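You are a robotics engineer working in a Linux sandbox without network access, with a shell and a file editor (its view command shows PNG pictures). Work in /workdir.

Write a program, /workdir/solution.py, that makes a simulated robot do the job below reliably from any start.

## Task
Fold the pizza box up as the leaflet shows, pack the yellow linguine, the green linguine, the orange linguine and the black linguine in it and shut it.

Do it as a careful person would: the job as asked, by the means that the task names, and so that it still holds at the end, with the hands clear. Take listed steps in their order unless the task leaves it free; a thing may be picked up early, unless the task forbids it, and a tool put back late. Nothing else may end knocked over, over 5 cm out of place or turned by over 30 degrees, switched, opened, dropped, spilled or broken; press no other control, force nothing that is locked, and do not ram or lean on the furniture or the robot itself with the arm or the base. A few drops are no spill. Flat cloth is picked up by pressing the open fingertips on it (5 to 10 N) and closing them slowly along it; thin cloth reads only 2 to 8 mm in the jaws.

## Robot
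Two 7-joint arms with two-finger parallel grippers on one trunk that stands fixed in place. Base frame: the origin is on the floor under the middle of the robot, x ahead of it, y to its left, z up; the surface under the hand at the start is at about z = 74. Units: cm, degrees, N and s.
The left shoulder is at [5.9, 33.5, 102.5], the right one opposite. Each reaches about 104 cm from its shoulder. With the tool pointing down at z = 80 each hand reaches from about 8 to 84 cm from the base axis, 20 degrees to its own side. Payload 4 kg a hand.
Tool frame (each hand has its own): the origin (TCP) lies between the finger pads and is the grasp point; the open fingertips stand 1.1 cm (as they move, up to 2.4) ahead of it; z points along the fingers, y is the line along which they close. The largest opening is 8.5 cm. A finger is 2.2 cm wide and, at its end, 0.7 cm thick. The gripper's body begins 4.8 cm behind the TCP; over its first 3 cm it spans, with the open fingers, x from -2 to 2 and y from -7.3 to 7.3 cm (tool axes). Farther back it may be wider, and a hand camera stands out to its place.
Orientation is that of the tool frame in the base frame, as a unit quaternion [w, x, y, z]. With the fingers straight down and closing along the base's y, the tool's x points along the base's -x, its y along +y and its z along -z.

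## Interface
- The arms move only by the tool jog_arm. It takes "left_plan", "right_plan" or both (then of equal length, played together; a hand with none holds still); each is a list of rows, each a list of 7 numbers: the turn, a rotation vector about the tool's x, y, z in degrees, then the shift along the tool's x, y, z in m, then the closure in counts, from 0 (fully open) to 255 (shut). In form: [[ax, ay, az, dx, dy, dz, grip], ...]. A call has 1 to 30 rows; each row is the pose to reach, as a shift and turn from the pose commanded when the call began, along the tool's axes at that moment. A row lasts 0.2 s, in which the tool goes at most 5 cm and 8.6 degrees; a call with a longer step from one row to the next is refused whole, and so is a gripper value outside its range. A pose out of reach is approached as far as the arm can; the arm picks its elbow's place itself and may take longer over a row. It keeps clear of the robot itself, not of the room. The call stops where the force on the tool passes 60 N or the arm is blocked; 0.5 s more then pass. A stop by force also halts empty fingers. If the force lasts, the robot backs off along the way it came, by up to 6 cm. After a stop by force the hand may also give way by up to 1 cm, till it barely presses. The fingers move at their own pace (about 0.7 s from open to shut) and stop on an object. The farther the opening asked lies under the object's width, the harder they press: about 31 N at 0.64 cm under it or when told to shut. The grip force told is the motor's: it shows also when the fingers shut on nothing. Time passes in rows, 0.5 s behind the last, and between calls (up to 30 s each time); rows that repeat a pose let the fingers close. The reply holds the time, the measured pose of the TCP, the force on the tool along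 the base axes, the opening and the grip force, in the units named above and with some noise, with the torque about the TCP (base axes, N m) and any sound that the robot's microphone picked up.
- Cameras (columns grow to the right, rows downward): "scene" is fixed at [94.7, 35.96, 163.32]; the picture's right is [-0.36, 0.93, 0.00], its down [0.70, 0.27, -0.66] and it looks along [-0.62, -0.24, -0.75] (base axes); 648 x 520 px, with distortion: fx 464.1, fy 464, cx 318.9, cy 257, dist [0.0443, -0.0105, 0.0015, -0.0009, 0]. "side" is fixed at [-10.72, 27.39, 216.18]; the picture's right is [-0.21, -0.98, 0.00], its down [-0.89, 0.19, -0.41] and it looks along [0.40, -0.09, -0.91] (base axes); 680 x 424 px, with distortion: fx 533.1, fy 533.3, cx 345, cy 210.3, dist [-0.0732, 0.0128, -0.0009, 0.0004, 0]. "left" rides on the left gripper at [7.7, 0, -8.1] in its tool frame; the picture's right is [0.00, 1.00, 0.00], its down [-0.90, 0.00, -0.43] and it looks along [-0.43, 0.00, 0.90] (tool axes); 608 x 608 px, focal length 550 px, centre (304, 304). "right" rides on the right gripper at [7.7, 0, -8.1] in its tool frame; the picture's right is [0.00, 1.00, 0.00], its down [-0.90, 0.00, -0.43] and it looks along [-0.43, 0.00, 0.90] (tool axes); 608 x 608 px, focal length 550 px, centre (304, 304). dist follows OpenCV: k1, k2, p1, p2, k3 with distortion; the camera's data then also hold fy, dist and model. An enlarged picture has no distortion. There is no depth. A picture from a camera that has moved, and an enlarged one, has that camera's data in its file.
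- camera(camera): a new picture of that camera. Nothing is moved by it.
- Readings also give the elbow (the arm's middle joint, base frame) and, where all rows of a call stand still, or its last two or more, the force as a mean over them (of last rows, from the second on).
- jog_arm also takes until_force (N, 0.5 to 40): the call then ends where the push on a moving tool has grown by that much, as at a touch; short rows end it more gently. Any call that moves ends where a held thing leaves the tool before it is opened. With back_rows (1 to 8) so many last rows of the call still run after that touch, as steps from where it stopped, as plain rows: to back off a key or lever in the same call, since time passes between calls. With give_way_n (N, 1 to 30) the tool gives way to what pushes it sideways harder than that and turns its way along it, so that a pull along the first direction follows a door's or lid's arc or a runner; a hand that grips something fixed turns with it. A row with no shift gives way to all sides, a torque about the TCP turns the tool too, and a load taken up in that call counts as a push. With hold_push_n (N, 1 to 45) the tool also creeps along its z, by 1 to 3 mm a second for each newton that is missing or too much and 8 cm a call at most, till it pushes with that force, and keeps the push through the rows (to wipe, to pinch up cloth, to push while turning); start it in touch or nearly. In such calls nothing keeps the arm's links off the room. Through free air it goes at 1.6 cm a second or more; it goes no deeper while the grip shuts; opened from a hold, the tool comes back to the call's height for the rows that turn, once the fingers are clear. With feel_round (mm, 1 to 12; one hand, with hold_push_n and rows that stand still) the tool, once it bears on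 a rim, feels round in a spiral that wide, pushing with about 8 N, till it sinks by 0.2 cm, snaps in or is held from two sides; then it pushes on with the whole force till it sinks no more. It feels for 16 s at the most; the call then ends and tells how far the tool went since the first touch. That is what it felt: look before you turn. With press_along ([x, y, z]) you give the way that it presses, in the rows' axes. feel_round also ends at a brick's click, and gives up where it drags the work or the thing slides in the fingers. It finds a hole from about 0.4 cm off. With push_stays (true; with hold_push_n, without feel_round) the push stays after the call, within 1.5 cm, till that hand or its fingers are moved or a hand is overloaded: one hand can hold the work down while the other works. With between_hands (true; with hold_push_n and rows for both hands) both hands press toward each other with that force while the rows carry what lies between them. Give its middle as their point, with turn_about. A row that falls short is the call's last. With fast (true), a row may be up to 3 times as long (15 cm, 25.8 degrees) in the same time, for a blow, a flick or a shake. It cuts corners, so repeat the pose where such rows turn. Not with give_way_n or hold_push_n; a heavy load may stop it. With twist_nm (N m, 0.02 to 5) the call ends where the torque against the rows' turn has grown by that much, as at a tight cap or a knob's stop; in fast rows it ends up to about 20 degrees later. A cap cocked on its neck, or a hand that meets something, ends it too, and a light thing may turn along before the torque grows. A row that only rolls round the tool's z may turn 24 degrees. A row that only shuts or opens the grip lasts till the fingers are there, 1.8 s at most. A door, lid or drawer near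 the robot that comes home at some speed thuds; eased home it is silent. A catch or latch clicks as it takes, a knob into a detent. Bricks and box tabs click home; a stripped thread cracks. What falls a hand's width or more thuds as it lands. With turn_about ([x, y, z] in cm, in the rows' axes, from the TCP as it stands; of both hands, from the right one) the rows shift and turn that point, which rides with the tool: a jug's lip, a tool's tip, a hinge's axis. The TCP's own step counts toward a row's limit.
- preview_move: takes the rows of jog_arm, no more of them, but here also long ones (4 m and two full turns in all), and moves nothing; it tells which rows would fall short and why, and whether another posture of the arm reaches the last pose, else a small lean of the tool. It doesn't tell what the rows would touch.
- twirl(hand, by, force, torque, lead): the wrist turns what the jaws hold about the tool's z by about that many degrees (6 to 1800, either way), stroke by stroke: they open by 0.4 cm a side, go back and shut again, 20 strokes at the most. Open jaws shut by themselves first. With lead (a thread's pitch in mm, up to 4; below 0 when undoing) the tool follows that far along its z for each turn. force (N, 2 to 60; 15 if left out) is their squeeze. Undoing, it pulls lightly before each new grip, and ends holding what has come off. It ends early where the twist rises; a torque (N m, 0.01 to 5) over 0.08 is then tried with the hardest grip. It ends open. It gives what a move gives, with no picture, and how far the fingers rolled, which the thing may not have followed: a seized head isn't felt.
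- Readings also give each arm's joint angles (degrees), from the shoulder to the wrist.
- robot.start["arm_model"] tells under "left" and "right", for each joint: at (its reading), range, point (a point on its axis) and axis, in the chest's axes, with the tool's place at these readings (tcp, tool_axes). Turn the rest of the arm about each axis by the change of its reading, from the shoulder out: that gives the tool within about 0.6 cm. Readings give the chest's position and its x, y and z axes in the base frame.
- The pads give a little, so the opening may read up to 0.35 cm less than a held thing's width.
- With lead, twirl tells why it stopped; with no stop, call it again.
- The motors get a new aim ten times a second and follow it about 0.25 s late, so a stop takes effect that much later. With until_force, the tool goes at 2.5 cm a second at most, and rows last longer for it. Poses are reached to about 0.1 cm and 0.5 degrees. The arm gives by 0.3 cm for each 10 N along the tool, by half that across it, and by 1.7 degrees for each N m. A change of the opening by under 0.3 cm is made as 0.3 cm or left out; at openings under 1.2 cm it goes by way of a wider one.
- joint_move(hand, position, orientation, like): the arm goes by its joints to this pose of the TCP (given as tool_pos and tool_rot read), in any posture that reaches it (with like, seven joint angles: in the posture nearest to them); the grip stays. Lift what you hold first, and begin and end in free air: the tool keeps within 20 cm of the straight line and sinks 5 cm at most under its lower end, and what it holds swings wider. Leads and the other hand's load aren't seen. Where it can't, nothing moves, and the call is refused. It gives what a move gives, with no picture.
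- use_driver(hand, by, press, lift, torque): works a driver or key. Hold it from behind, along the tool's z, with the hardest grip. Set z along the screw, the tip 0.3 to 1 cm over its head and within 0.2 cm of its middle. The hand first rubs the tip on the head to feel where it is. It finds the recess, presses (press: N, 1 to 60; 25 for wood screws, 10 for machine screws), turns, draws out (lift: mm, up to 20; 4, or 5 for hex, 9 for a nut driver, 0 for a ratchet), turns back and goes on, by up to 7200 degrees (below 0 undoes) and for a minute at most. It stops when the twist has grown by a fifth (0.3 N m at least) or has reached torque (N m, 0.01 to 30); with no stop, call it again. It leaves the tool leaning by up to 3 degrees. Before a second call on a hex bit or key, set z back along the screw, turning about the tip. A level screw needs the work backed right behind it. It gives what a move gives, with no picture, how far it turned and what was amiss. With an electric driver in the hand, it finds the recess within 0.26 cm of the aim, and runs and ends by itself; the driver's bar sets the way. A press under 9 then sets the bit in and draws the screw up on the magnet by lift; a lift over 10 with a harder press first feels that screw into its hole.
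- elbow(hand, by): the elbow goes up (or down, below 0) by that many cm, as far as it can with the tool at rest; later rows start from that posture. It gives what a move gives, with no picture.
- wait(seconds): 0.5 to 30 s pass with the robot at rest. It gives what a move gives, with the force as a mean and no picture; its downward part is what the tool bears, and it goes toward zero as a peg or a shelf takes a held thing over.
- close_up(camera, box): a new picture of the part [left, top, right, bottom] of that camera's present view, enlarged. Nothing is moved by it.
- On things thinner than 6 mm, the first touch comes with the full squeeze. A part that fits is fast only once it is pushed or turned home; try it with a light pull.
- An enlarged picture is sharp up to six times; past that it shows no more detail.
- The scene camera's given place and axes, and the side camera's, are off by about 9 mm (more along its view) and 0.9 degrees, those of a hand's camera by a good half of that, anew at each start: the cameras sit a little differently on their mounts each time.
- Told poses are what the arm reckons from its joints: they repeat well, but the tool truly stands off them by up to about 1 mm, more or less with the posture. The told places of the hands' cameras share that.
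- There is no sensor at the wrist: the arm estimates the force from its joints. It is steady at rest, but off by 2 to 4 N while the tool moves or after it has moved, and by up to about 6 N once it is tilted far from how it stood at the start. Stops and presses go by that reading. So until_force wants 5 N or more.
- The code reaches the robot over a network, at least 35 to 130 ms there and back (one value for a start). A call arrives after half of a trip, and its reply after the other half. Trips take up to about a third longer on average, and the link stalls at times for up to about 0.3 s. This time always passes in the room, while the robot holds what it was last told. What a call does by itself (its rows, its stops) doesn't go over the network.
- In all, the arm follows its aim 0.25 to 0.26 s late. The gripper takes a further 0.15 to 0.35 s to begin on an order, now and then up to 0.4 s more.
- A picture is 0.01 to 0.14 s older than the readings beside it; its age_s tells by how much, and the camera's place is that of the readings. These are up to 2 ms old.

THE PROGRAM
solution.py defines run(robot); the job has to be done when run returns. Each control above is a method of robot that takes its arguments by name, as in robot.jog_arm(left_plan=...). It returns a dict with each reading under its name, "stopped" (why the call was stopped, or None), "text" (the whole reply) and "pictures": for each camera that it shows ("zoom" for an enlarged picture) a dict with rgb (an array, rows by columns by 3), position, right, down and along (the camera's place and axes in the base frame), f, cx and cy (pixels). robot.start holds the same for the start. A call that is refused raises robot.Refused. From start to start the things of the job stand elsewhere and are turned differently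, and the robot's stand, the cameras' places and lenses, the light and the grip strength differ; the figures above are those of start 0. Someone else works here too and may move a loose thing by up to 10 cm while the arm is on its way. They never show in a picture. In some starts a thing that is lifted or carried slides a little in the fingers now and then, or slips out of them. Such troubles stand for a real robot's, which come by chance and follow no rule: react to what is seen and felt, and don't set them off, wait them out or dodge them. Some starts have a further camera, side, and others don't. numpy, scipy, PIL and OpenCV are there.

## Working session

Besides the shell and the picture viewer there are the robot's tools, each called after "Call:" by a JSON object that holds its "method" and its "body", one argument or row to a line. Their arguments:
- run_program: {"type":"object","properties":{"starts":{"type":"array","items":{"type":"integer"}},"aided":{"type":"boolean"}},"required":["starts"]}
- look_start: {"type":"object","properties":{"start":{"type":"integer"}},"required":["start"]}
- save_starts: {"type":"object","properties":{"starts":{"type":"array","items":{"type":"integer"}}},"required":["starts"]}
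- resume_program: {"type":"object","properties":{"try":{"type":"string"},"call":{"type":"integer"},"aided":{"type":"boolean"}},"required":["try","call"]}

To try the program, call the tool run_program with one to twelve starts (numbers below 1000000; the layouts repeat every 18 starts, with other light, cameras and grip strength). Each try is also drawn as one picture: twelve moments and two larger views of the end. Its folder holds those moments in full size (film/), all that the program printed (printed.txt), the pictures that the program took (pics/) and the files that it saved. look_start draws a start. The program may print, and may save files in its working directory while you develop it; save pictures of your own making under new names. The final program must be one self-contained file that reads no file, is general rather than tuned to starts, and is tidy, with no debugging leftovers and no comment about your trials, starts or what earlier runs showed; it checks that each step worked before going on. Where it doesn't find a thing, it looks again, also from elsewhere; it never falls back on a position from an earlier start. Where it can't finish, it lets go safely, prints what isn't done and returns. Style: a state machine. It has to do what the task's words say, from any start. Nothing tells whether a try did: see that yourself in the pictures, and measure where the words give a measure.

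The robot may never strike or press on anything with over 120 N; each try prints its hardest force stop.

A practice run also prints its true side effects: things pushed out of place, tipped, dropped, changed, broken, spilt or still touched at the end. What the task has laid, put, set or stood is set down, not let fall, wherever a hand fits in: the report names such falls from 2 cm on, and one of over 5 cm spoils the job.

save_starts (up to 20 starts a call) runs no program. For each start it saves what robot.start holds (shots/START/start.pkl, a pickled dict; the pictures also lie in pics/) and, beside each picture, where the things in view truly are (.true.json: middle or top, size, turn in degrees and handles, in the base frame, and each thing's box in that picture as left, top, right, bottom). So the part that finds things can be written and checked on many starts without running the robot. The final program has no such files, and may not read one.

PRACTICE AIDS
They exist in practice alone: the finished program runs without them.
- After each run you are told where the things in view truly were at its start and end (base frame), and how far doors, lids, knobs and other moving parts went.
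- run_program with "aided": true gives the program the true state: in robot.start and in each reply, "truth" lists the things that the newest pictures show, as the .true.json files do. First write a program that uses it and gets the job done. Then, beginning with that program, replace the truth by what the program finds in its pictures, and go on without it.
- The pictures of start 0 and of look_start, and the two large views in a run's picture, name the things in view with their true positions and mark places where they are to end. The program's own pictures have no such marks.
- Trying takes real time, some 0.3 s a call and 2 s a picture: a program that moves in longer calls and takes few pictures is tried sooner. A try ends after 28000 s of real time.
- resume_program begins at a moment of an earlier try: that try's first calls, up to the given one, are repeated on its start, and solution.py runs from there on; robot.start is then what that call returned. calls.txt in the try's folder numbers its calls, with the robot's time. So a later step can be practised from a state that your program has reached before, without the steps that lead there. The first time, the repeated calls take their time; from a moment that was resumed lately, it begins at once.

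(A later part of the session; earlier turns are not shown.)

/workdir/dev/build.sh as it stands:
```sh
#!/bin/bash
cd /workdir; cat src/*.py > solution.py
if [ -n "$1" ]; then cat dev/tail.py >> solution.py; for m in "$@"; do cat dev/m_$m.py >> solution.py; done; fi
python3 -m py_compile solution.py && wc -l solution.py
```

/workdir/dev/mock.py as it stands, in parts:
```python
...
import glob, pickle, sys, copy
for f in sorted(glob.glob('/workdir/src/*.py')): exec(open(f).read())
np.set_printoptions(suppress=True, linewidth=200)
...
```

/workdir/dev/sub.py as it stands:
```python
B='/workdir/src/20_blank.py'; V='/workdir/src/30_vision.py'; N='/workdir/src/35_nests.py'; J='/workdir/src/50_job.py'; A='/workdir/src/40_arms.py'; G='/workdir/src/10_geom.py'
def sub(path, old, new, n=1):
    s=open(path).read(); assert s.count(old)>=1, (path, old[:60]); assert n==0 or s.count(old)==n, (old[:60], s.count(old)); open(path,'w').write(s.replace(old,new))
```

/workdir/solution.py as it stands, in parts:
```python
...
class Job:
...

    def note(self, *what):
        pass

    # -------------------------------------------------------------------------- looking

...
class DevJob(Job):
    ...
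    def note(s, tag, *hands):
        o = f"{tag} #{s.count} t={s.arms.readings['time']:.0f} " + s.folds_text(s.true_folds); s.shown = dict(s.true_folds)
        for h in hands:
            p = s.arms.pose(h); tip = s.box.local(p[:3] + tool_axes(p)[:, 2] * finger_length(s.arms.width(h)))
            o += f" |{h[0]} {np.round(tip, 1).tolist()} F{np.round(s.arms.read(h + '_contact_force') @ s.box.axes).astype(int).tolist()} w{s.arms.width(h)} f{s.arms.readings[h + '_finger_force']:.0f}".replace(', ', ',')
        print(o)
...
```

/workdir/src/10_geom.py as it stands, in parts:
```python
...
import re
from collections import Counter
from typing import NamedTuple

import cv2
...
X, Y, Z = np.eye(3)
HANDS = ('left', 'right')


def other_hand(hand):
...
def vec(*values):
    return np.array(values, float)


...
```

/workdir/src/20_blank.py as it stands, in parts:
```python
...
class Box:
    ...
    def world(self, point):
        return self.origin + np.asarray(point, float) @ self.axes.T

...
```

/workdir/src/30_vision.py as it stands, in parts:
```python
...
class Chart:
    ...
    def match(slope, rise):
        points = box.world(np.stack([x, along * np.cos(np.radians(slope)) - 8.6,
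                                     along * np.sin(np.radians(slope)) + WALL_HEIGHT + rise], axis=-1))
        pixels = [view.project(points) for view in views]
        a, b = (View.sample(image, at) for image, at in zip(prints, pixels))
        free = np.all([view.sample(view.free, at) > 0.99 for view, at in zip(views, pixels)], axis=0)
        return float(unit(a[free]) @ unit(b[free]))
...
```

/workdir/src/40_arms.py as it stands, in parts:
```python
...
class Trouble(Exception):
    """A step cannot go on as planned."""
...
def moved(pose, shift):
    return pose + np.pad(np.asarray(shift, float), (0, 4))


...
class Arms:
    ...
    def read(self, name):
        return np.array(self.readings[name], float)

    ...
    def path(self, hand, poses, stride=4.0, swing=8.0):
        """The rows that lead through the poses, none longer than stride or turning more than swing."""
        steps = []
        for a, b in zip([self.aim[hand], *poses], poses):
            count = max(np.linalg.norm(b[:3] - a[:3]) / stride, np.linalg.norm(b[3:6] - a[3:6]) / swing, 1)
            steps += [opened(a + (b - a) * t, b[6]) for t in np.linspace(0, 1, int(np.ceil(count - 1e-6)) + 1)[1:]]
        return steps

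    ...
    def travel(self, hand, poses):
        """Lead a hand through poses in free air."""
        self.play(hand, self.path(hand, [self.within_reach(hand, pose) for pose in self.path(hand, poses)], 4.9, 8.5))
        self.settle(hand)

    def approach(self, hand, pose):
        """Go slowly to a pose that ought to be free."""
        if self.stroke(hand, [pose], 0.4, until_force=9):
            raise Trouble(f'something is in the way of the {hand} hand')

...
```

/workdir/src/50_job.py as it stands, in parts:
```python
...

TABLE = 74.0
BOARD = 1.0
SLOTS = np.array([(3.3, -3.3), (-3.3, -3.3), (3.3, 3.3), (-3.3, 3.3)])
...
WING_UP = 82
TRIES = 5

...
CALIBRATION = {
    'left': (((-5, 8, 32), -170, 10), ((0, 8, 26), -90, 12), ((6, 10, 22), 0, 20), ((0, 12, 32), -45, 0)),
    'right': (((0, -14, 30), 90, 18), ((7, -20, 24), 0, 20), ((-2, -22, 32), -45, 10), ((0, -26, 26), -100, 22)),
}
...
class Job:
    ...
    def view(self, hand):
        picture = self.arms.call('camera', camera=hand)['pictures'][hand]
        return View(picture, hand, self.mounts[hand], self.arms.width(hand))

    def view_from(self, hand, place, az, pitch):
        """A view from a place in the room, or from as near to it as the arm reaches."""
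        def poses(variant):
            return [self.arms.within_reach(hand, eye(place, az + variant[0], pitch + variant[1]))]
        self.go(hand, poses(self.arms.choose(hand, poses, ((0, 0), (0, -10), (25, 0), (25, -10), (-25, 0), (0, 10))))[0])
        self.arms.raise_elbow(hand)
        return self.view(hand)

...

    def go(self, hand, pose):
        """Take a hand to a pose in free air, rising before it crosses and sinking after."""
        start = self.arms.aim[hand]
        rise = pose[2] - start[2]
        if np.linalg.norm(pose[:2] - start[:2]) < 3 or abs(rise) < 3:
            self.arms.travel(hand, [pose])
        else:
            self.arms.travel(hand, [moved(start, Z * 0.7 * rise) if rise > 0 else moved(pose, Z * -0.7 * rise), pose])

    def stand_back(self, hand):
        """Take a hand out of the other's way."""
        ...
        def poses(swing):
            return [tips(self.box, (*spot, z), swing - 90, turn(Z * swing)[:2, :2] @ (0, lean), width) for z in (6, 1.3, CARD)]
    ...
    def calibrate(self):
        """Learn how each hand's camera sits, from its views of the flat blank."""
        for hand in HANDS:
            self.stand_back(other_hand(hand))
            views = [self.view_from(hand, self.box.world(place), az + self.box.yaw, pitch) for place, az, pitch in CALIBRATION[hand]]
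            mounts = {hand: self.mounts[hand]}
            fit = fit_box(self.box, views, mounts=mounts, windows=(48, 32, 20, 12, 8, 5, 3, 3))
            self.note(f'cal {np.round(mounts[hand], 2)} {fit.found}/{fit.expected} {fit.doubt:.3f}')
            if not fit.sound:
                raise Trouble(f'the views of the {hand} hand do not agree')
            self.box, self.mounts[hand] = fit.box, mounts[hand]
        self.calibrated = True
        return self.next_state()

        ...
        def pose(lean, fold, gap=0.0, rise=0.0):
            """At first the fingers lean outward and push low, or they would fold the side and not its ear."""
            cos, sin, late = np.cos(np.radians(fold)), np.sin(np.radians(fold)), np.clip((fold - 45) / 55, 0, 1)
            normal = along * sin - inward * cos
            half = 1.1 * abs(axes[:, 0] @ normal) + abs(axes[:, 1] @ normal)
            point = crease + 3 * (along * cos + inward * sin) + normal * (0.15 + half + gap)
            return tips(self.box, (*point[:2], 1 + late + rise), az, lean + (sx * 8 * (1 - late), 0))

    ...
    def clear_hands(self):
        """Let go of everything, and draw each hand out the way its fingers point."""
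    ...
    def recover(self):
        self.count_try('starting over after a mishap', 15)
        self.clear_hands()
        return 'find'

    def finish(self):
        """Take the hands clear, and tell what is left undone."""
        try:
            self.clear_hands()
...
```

View /workdir/runs/064_start57/film.png

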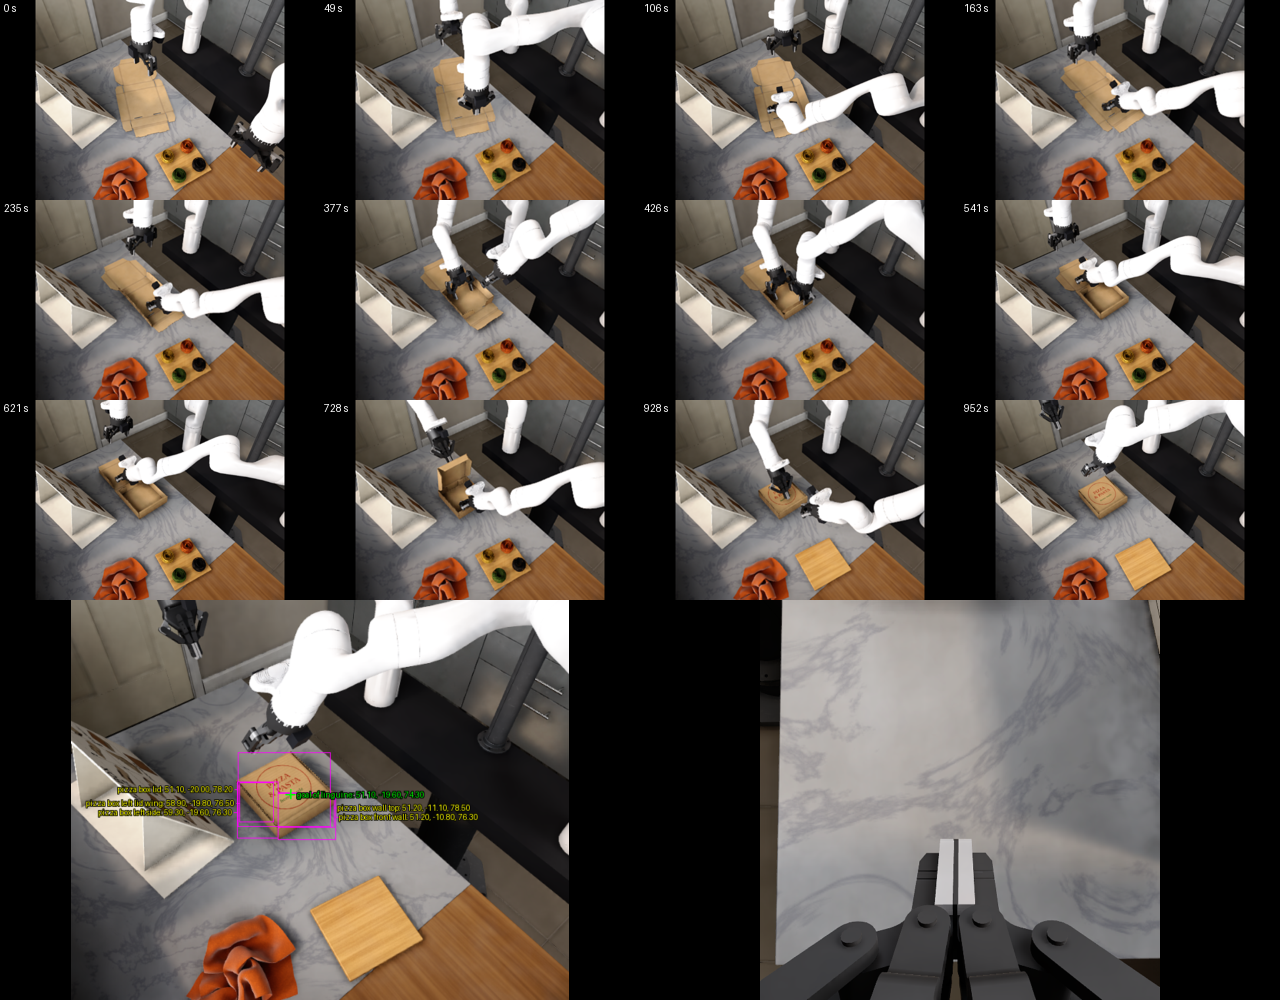

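```bash
cd /workdir && awk '/^== ear/{c++} c>=1 && c<=2' runs/064_start54/log.txt | cut -c1-190 | head -12; echo ---; for s in 54 59 63 64; do echo "# $s"; awk '/^== lid_edge/{p=1} /^== back_wall/{p=0} p' runs/064_start$s/log.txt | grep -E "^look|^cracked" | sed -E 's/ #[0-9]+ t=[0-9]+//; s/look lid v[0-9]+ [0-9/]+ d[0-9.]+//; s/ e -?[0-9.]+ -?[0-9.]+ -?[0-9.]+//; s/\|l.*\|r/|r/' | cut -c1-100 | tr '\n' ';' | cut -c1-1100; echo; done; for s in 59 64; do awk '/^== pack/{p=1} /^== shut/{p=0} p' runs/064_start$s/log.txt | grep -E "^(yellow|green|orange|black)" | cut -c1-70| tr '\n' ';'; echo; done
```

```text
== ear #185 [ 38.4 -13.8  -0. ]
hold floor, front half #193 t=248  |l [0.1,2.5,1.0] F[-3,6,25] w4.59 f5
look sides v31 267/281 d0.023 mv0.1 [] e 0.02 -0.15 0.1  #202 t=252 
ear #207 t=269 NS=95 NBE=50 BW=-3 L=3 |r [-6.4,-7.6,2.1] F[-7,-18,-2] w0.0 f17
look sides v33 244/273 d0.023 mv3.2 [] ERR 0.02 -0.14 0.2 NBE 0/27 #217 t=278 NS=80 NBE=27
== ear #217 [ 40.3 -11.4  -0.5]
ear #222 t=295 NS=78 NBE=136 |r [-5.6,-6.9,2.2] F[2,-2,-2] w0.0 f15
look sides v35 291/303 d0.019 mv0.2 [NS=77 NBE=79] e 0.04 -0.16 0.0  #230 t=302 NBE=79
---
# 54
 mv0.3 []  ;cracked -0.19 [ -0. -24.] NWg=3 |r [-4.3,-23.5,3.0] F[0,-1,-1] w6.53 f0; mv1.6 []  ;cracked -0.16 [ -0. -16.] NWg=57 |r [-4.9,-23.6,3.3] F[-15,-4,10] w7.0 f11; mv1.4 [NWg=24]  NWg=25; mv1.0 []  ; mv0.2 [NWg=83]  NWg=83;look sides v61 375/460 d0.017 mv0.2 []  ; mv0.2 []  ;cracked -0.17 [0. 0.] FWg=57 |r [5.8,-23.7,3.2] F[10,-3,6] w6.83 f7; mv0.4 [FWg=20]  FWg=25; mv0.1 []  ; mv0.1 [FWg=86]  FWg=86;cracked -0.13 [0. 0.] F=67 |r [0.1,-26.9,3.4] F[-3,-10,13] w6.94 f9; mv0.1 [F=27]  F=31; mv0.2 [F=77]  F=78;

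# 59
 mv0.6 []  ;cracked -0.10 [0. 0.] NWg=47 |r [-5.1,-23.7,2.8] F[-13,-4,8] w6.8 f8; mv1.5 [NWg=20]  NWg=19; mv0.6 []  ; mv0.3 [NWg=82]  NWg=82; mv0.3 []  ;cracked -0.10 [0. 0.] FWg=24 |r [4.9,-23.5,2.8] F[-1,-2,3] w6.52 f0; mv0.5 [FWg=22]  ; mv0.4 []  ; mv0.1 [FWg=85]  FWg=85; mv0.1 [NWg=85]  NWg=86;cracked -0.12 [0. 0.] F=68 |r [0.1,-27.0,3.5] F[-4,-9,13] w6.76 f7; mv0.1 [FBE=82 F=26]  F=31; mv0.1 [F=78]  F=80;

# 63
 mv0.5 []  ;cracked -0.13 [0. 0.] NWg=5 |r [-4.3,-23.4,2.8] F[1,-1,-1] w6.53 f0; mv1.5 []  ;cracked -0.12 [0. 0.] NWg=72 |r [-4.2,-23.4,2.7] F[-4,-2,3] w6.61 f3; mv1.4 [NWg=33]  NWg=34; mv1.0 []  ; mv0.2 [NWg=83]  NWg=83; mv0.4 []  ;cracked -0.08 [0. 0.] FWg=61 |r [5.5,-23.6,3.4] F[10,-4,5] w6.64 f6; mv0.4 [FWg=22]  FWg=28; mv0.4 []  ; mv0.1 [FWg=84]  FWg=85;cracked -0.11 [0. 0.] F=66 |r [0.1,-27.1,3.5] F[0,-10,11] w6.73 f7; mv0.1 [F=26]  F=30; mv0.2 [F=78]  F=79;

# 64
 mv0.4 []  ;cracked -0.13 [0. 0.] NWg=8 |r [-4.4,-23.5,2.7] F[-2,0,0] w6.47 f0; mv1.5 [NWg=5]  ;cracked -0.11 [0. 0.] NWg=72 |r [-4.5,-23.4,2.7] F[-8,0,1] w6.65 f3; mv1.2 [NWg=32]  NWg=34; mv1.1 []  ; mv0.2 [NWg=83]  NWg=82; mv0.3 []  ;cracked -0.12 [0. 0.] FWg=23 |r [4.8,-23.5,2.8] F[-2,0,1] w6.51 f0; mv0.4 [FWg=22]  ; mv0.3 []  ; mv0.1 [FWg=85]  FWg=85;cracked -0.12 [0. 0.] F=69 |r [0.0,-27.0,3.5] F[-2,-9,11] w6.79 f8; mv0.1 [F=27]  F=32; mv0.2 [F=78]  F=80; mv0.0 [NWg=86]  NWg=87;

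yellow [59.4 15.6 75. ] [ 0. -0.  0.] #584 t=869 ;green [51.1 13.6 75. ] [0.1 0.  0. ] #608 t=902 ;orange [61.6  6.5 75. ] [-2.6  6.5  0. ] #632 t=934 ;orange [58.6 14.3 75. ] [0. 0. 0.] #641 t=941 ;black [53.2  4.6 75. ] [ 0.  -0.1  0. ] #665 t=975 ;
yellow [43.3 13.6 75. ] [ 0.1 -0.   0. ] #561 t=888 ;green [50.9 17.8 75. ] [-50.9 -17.8 -75. ] #585 t=922 ;green [44.9 16.2 75. ] [-0.1 -0.   0. ] #594 t=930 ;orange [39.  21.7 75. ] [-0.1 -0.   0. ] #618 t=967 ;black [46.5 25.8 75. ] [ 0. -0.  0.] #642 t=1001 ;
```

```bash
cd /workdir && PYTHONPATH=dev python3 - <<'EOF'
from sub import *
sub(J, '''    def go(self, hand, pose):
        """Take a hand to a pose in free air, rising before it crosses and sinking after."""
        start = self.arms.aim[hand]
        rise = pose[2] - start[2]
        if np.linalg.norm(pose[:2] - start[:2]) < 3 or abs(rise) < 3:
            self.arms.travel(hand, [pose])
        else:
            self.arms.travel(hand, [moved(start, Z * 0.7 * rise) if rise > 0 else moved(pose, Z * -0.7 * rise), pose])

''', '')
sub(A, '''    def approach(self, hand, pose):''', '''    def route(self, hand, pose):
        """The way to a pose in free air. Near the table, the hand rises before it crosses and sinks after."""
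        start = self.aim[hand]
        rise = pose[2] - start[2]
        if np.linalg.norm(pose[:2] - start[:2]) < 3 or abs(rise) < 3 or min(start[2], pose[2]) > TABLE + 20:
            return [pose]
        return [moved(start, Z * 0.7 * rise) if rise > 0 else moved(pose, Z * -0.7 * rise), pose]

    def go(self, hand, pose):
        self.travel(hand, self.route(hand, pose))

    def approach(self, hand, pose):''')
sub(A, "for pose in self.path(hand, poses)]\n        steps = [steps[k]", "for pose in self.path(hand, [*self.route(hand, poses[0]), *poses[1:]])]\n        steps = [steps[k]")
s = open(J).read().replace('self.go(', 'self.arms.go(')
open(J, 'w').write(s)
sub(J, "TABLE = 74.0\n", "")
sub(G, "HANDS = ('left', 'right')\n", "HANDS = ('left', 'right')\nTABLE = 74.0\n")
sub(G, "from collections import Counter\n", "from collections import Counter\nfrom contextlib import suppress\n")
sub(J, '''            views = [self.view_from(hand, self.box.world(place), az + self.box.yaw, pitch) for place, az, pitch in CALIBRATION[hand]]
            mounts = {hand: self.mounts[hand]}
''', '''            views, mounts = [], {hand: self.mounts[hand]}
            for place, az, pitch in CALIBRATION[hand]:
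                with suppress(Trouble):
                    views.append(self.view_from(hand, self.box.world(place), az + self.box.yaw, pitch))
            if len(views) < 3:
                raise Trouble(f'the {hand} hand gets too few views of the blank')
''')
sub(J, '''        self.clear_hands()
        return 'find'
''', '''        self.clear_hands()
        for hand in HANDS:
            with suppress(Trouble):
                self.arms.travel(hand, [vec(*self.arms.aim[hand][:4], 0, 0, self.arms.aim[hand][6])])
        return 'find'
''')
sub(J, "TRIES = 5", "TRIES = 7")
EOF
python3 - <<'EOF'
import re
s=open('/workdir/src/50_job.py').read()
# use the local alias where a method has one
out=[];alias=False
for ln in s.split('\n'):
    if re.match(r'    def ',ln): alias=False
    if re.match(r'        arms(, [\w, ]+)? = self\.arms',ln): alias=True
    elif alias: ln=ln.replace('self.arms.','arms.')
    out.append(ln)
open('/workdir/src/50_job.py','w').write('\n'.join(out))
EOF
grep -c "arms.go(" src/50_job.py; dev/build.sh real
```

```text
14
1789 solution.py
```

```bash
cd /workdir && grep -E "mv([3-9]|[1-9][0-9])\." runs/05[4-9]_*/log.txt runs/06*/log.txt | cut -c1-150 | head; for r in runs/05[89]_* runs/064_*; do n=$(grep -E "^(yellow|green|orange|black) \[" $r/log.txt | awk '{print $1}' | uniq -c | awk '$1>1{printf "%s ", $2}'); echo -n "${r##*start}:$n; "; done
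```

```text
runs/055_start43/log.txt:look sides v33 268/284 d0.021 mv3.0 [NBE=27] e 0.06 0.13 -0.2  #194 t=260 NS=80 NBE=26
runs/058_start47/log.txt:look sides v33 258/280 d0.022 mv3.3 [NBE=29] e 0.06 -0.00 -0.1  #196 t=262 NS=80 NBE=28
runs/058_start49/log.txt:look sides v33 308/318 d0.020 mv3.0 [NBE=62] e 0.23 -0.04 0.4  #207 t=268 NS=80 NBE=62
runs/064_start54/log.txt:look sides v33 244/273 d0.023 mv3.2 [] ERR 0.02 -0.14 0.2 NBE 0/27 #217 t=278 NS=80 NBE=27
40:; 44:; 45:; 47:; 48:; 49:; 40:; 49:black ; 50:black ; 51:orange ; 52:; 53:; 54:; 55:; 56:; 57:; 59:orange ; 60:; 61:; 63:; 64:green ; 
```

```bash
cd /workdir && cat > dev/final.py <<'EOF'
# builds the plain solution.py: src/*.py without the note() hooks
import glob, re
s = ''.join(open(f).read() for f in sorted(glob.glob('/workdir/src/*.py')))
s = s.replace("    def note(self, *what):\n        pass\n\n", '')
s = re.sub(r'^ *self\.note\(.*\)\n', '', s, flags=re.M)
assert 'note(' not in s
open('/workdir/solution.py', 'w').write(s)
EOF
cat > dev/fsum.sh <<'EOF'
#!/bin/bash
# digest of plain runs: what the program printed
cd /workdir; N=${1:-$(ls runs | tail -1 | cut -d_ -f1)}
for R in runs/${N}_*; do echo "${R##*/}: $(cut -c1-${2:-110} $R/printed.txt | tr '\n' '|' | cut -c1-${3:-600})"; done
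EOF
chmod +x dev/fsum.sh; python3 dev/final.py && python3 -m py_compile solution.py && wc solution.py && (python3 -m pyflakes solution.py 2>&1 | head); awk 'length>140' solution.py | wc -l; cp solution.py dev/sol_v1.py
```

```text
 1652  9806 80799 solution.py
python3.13: No module named pyflakes
4
```

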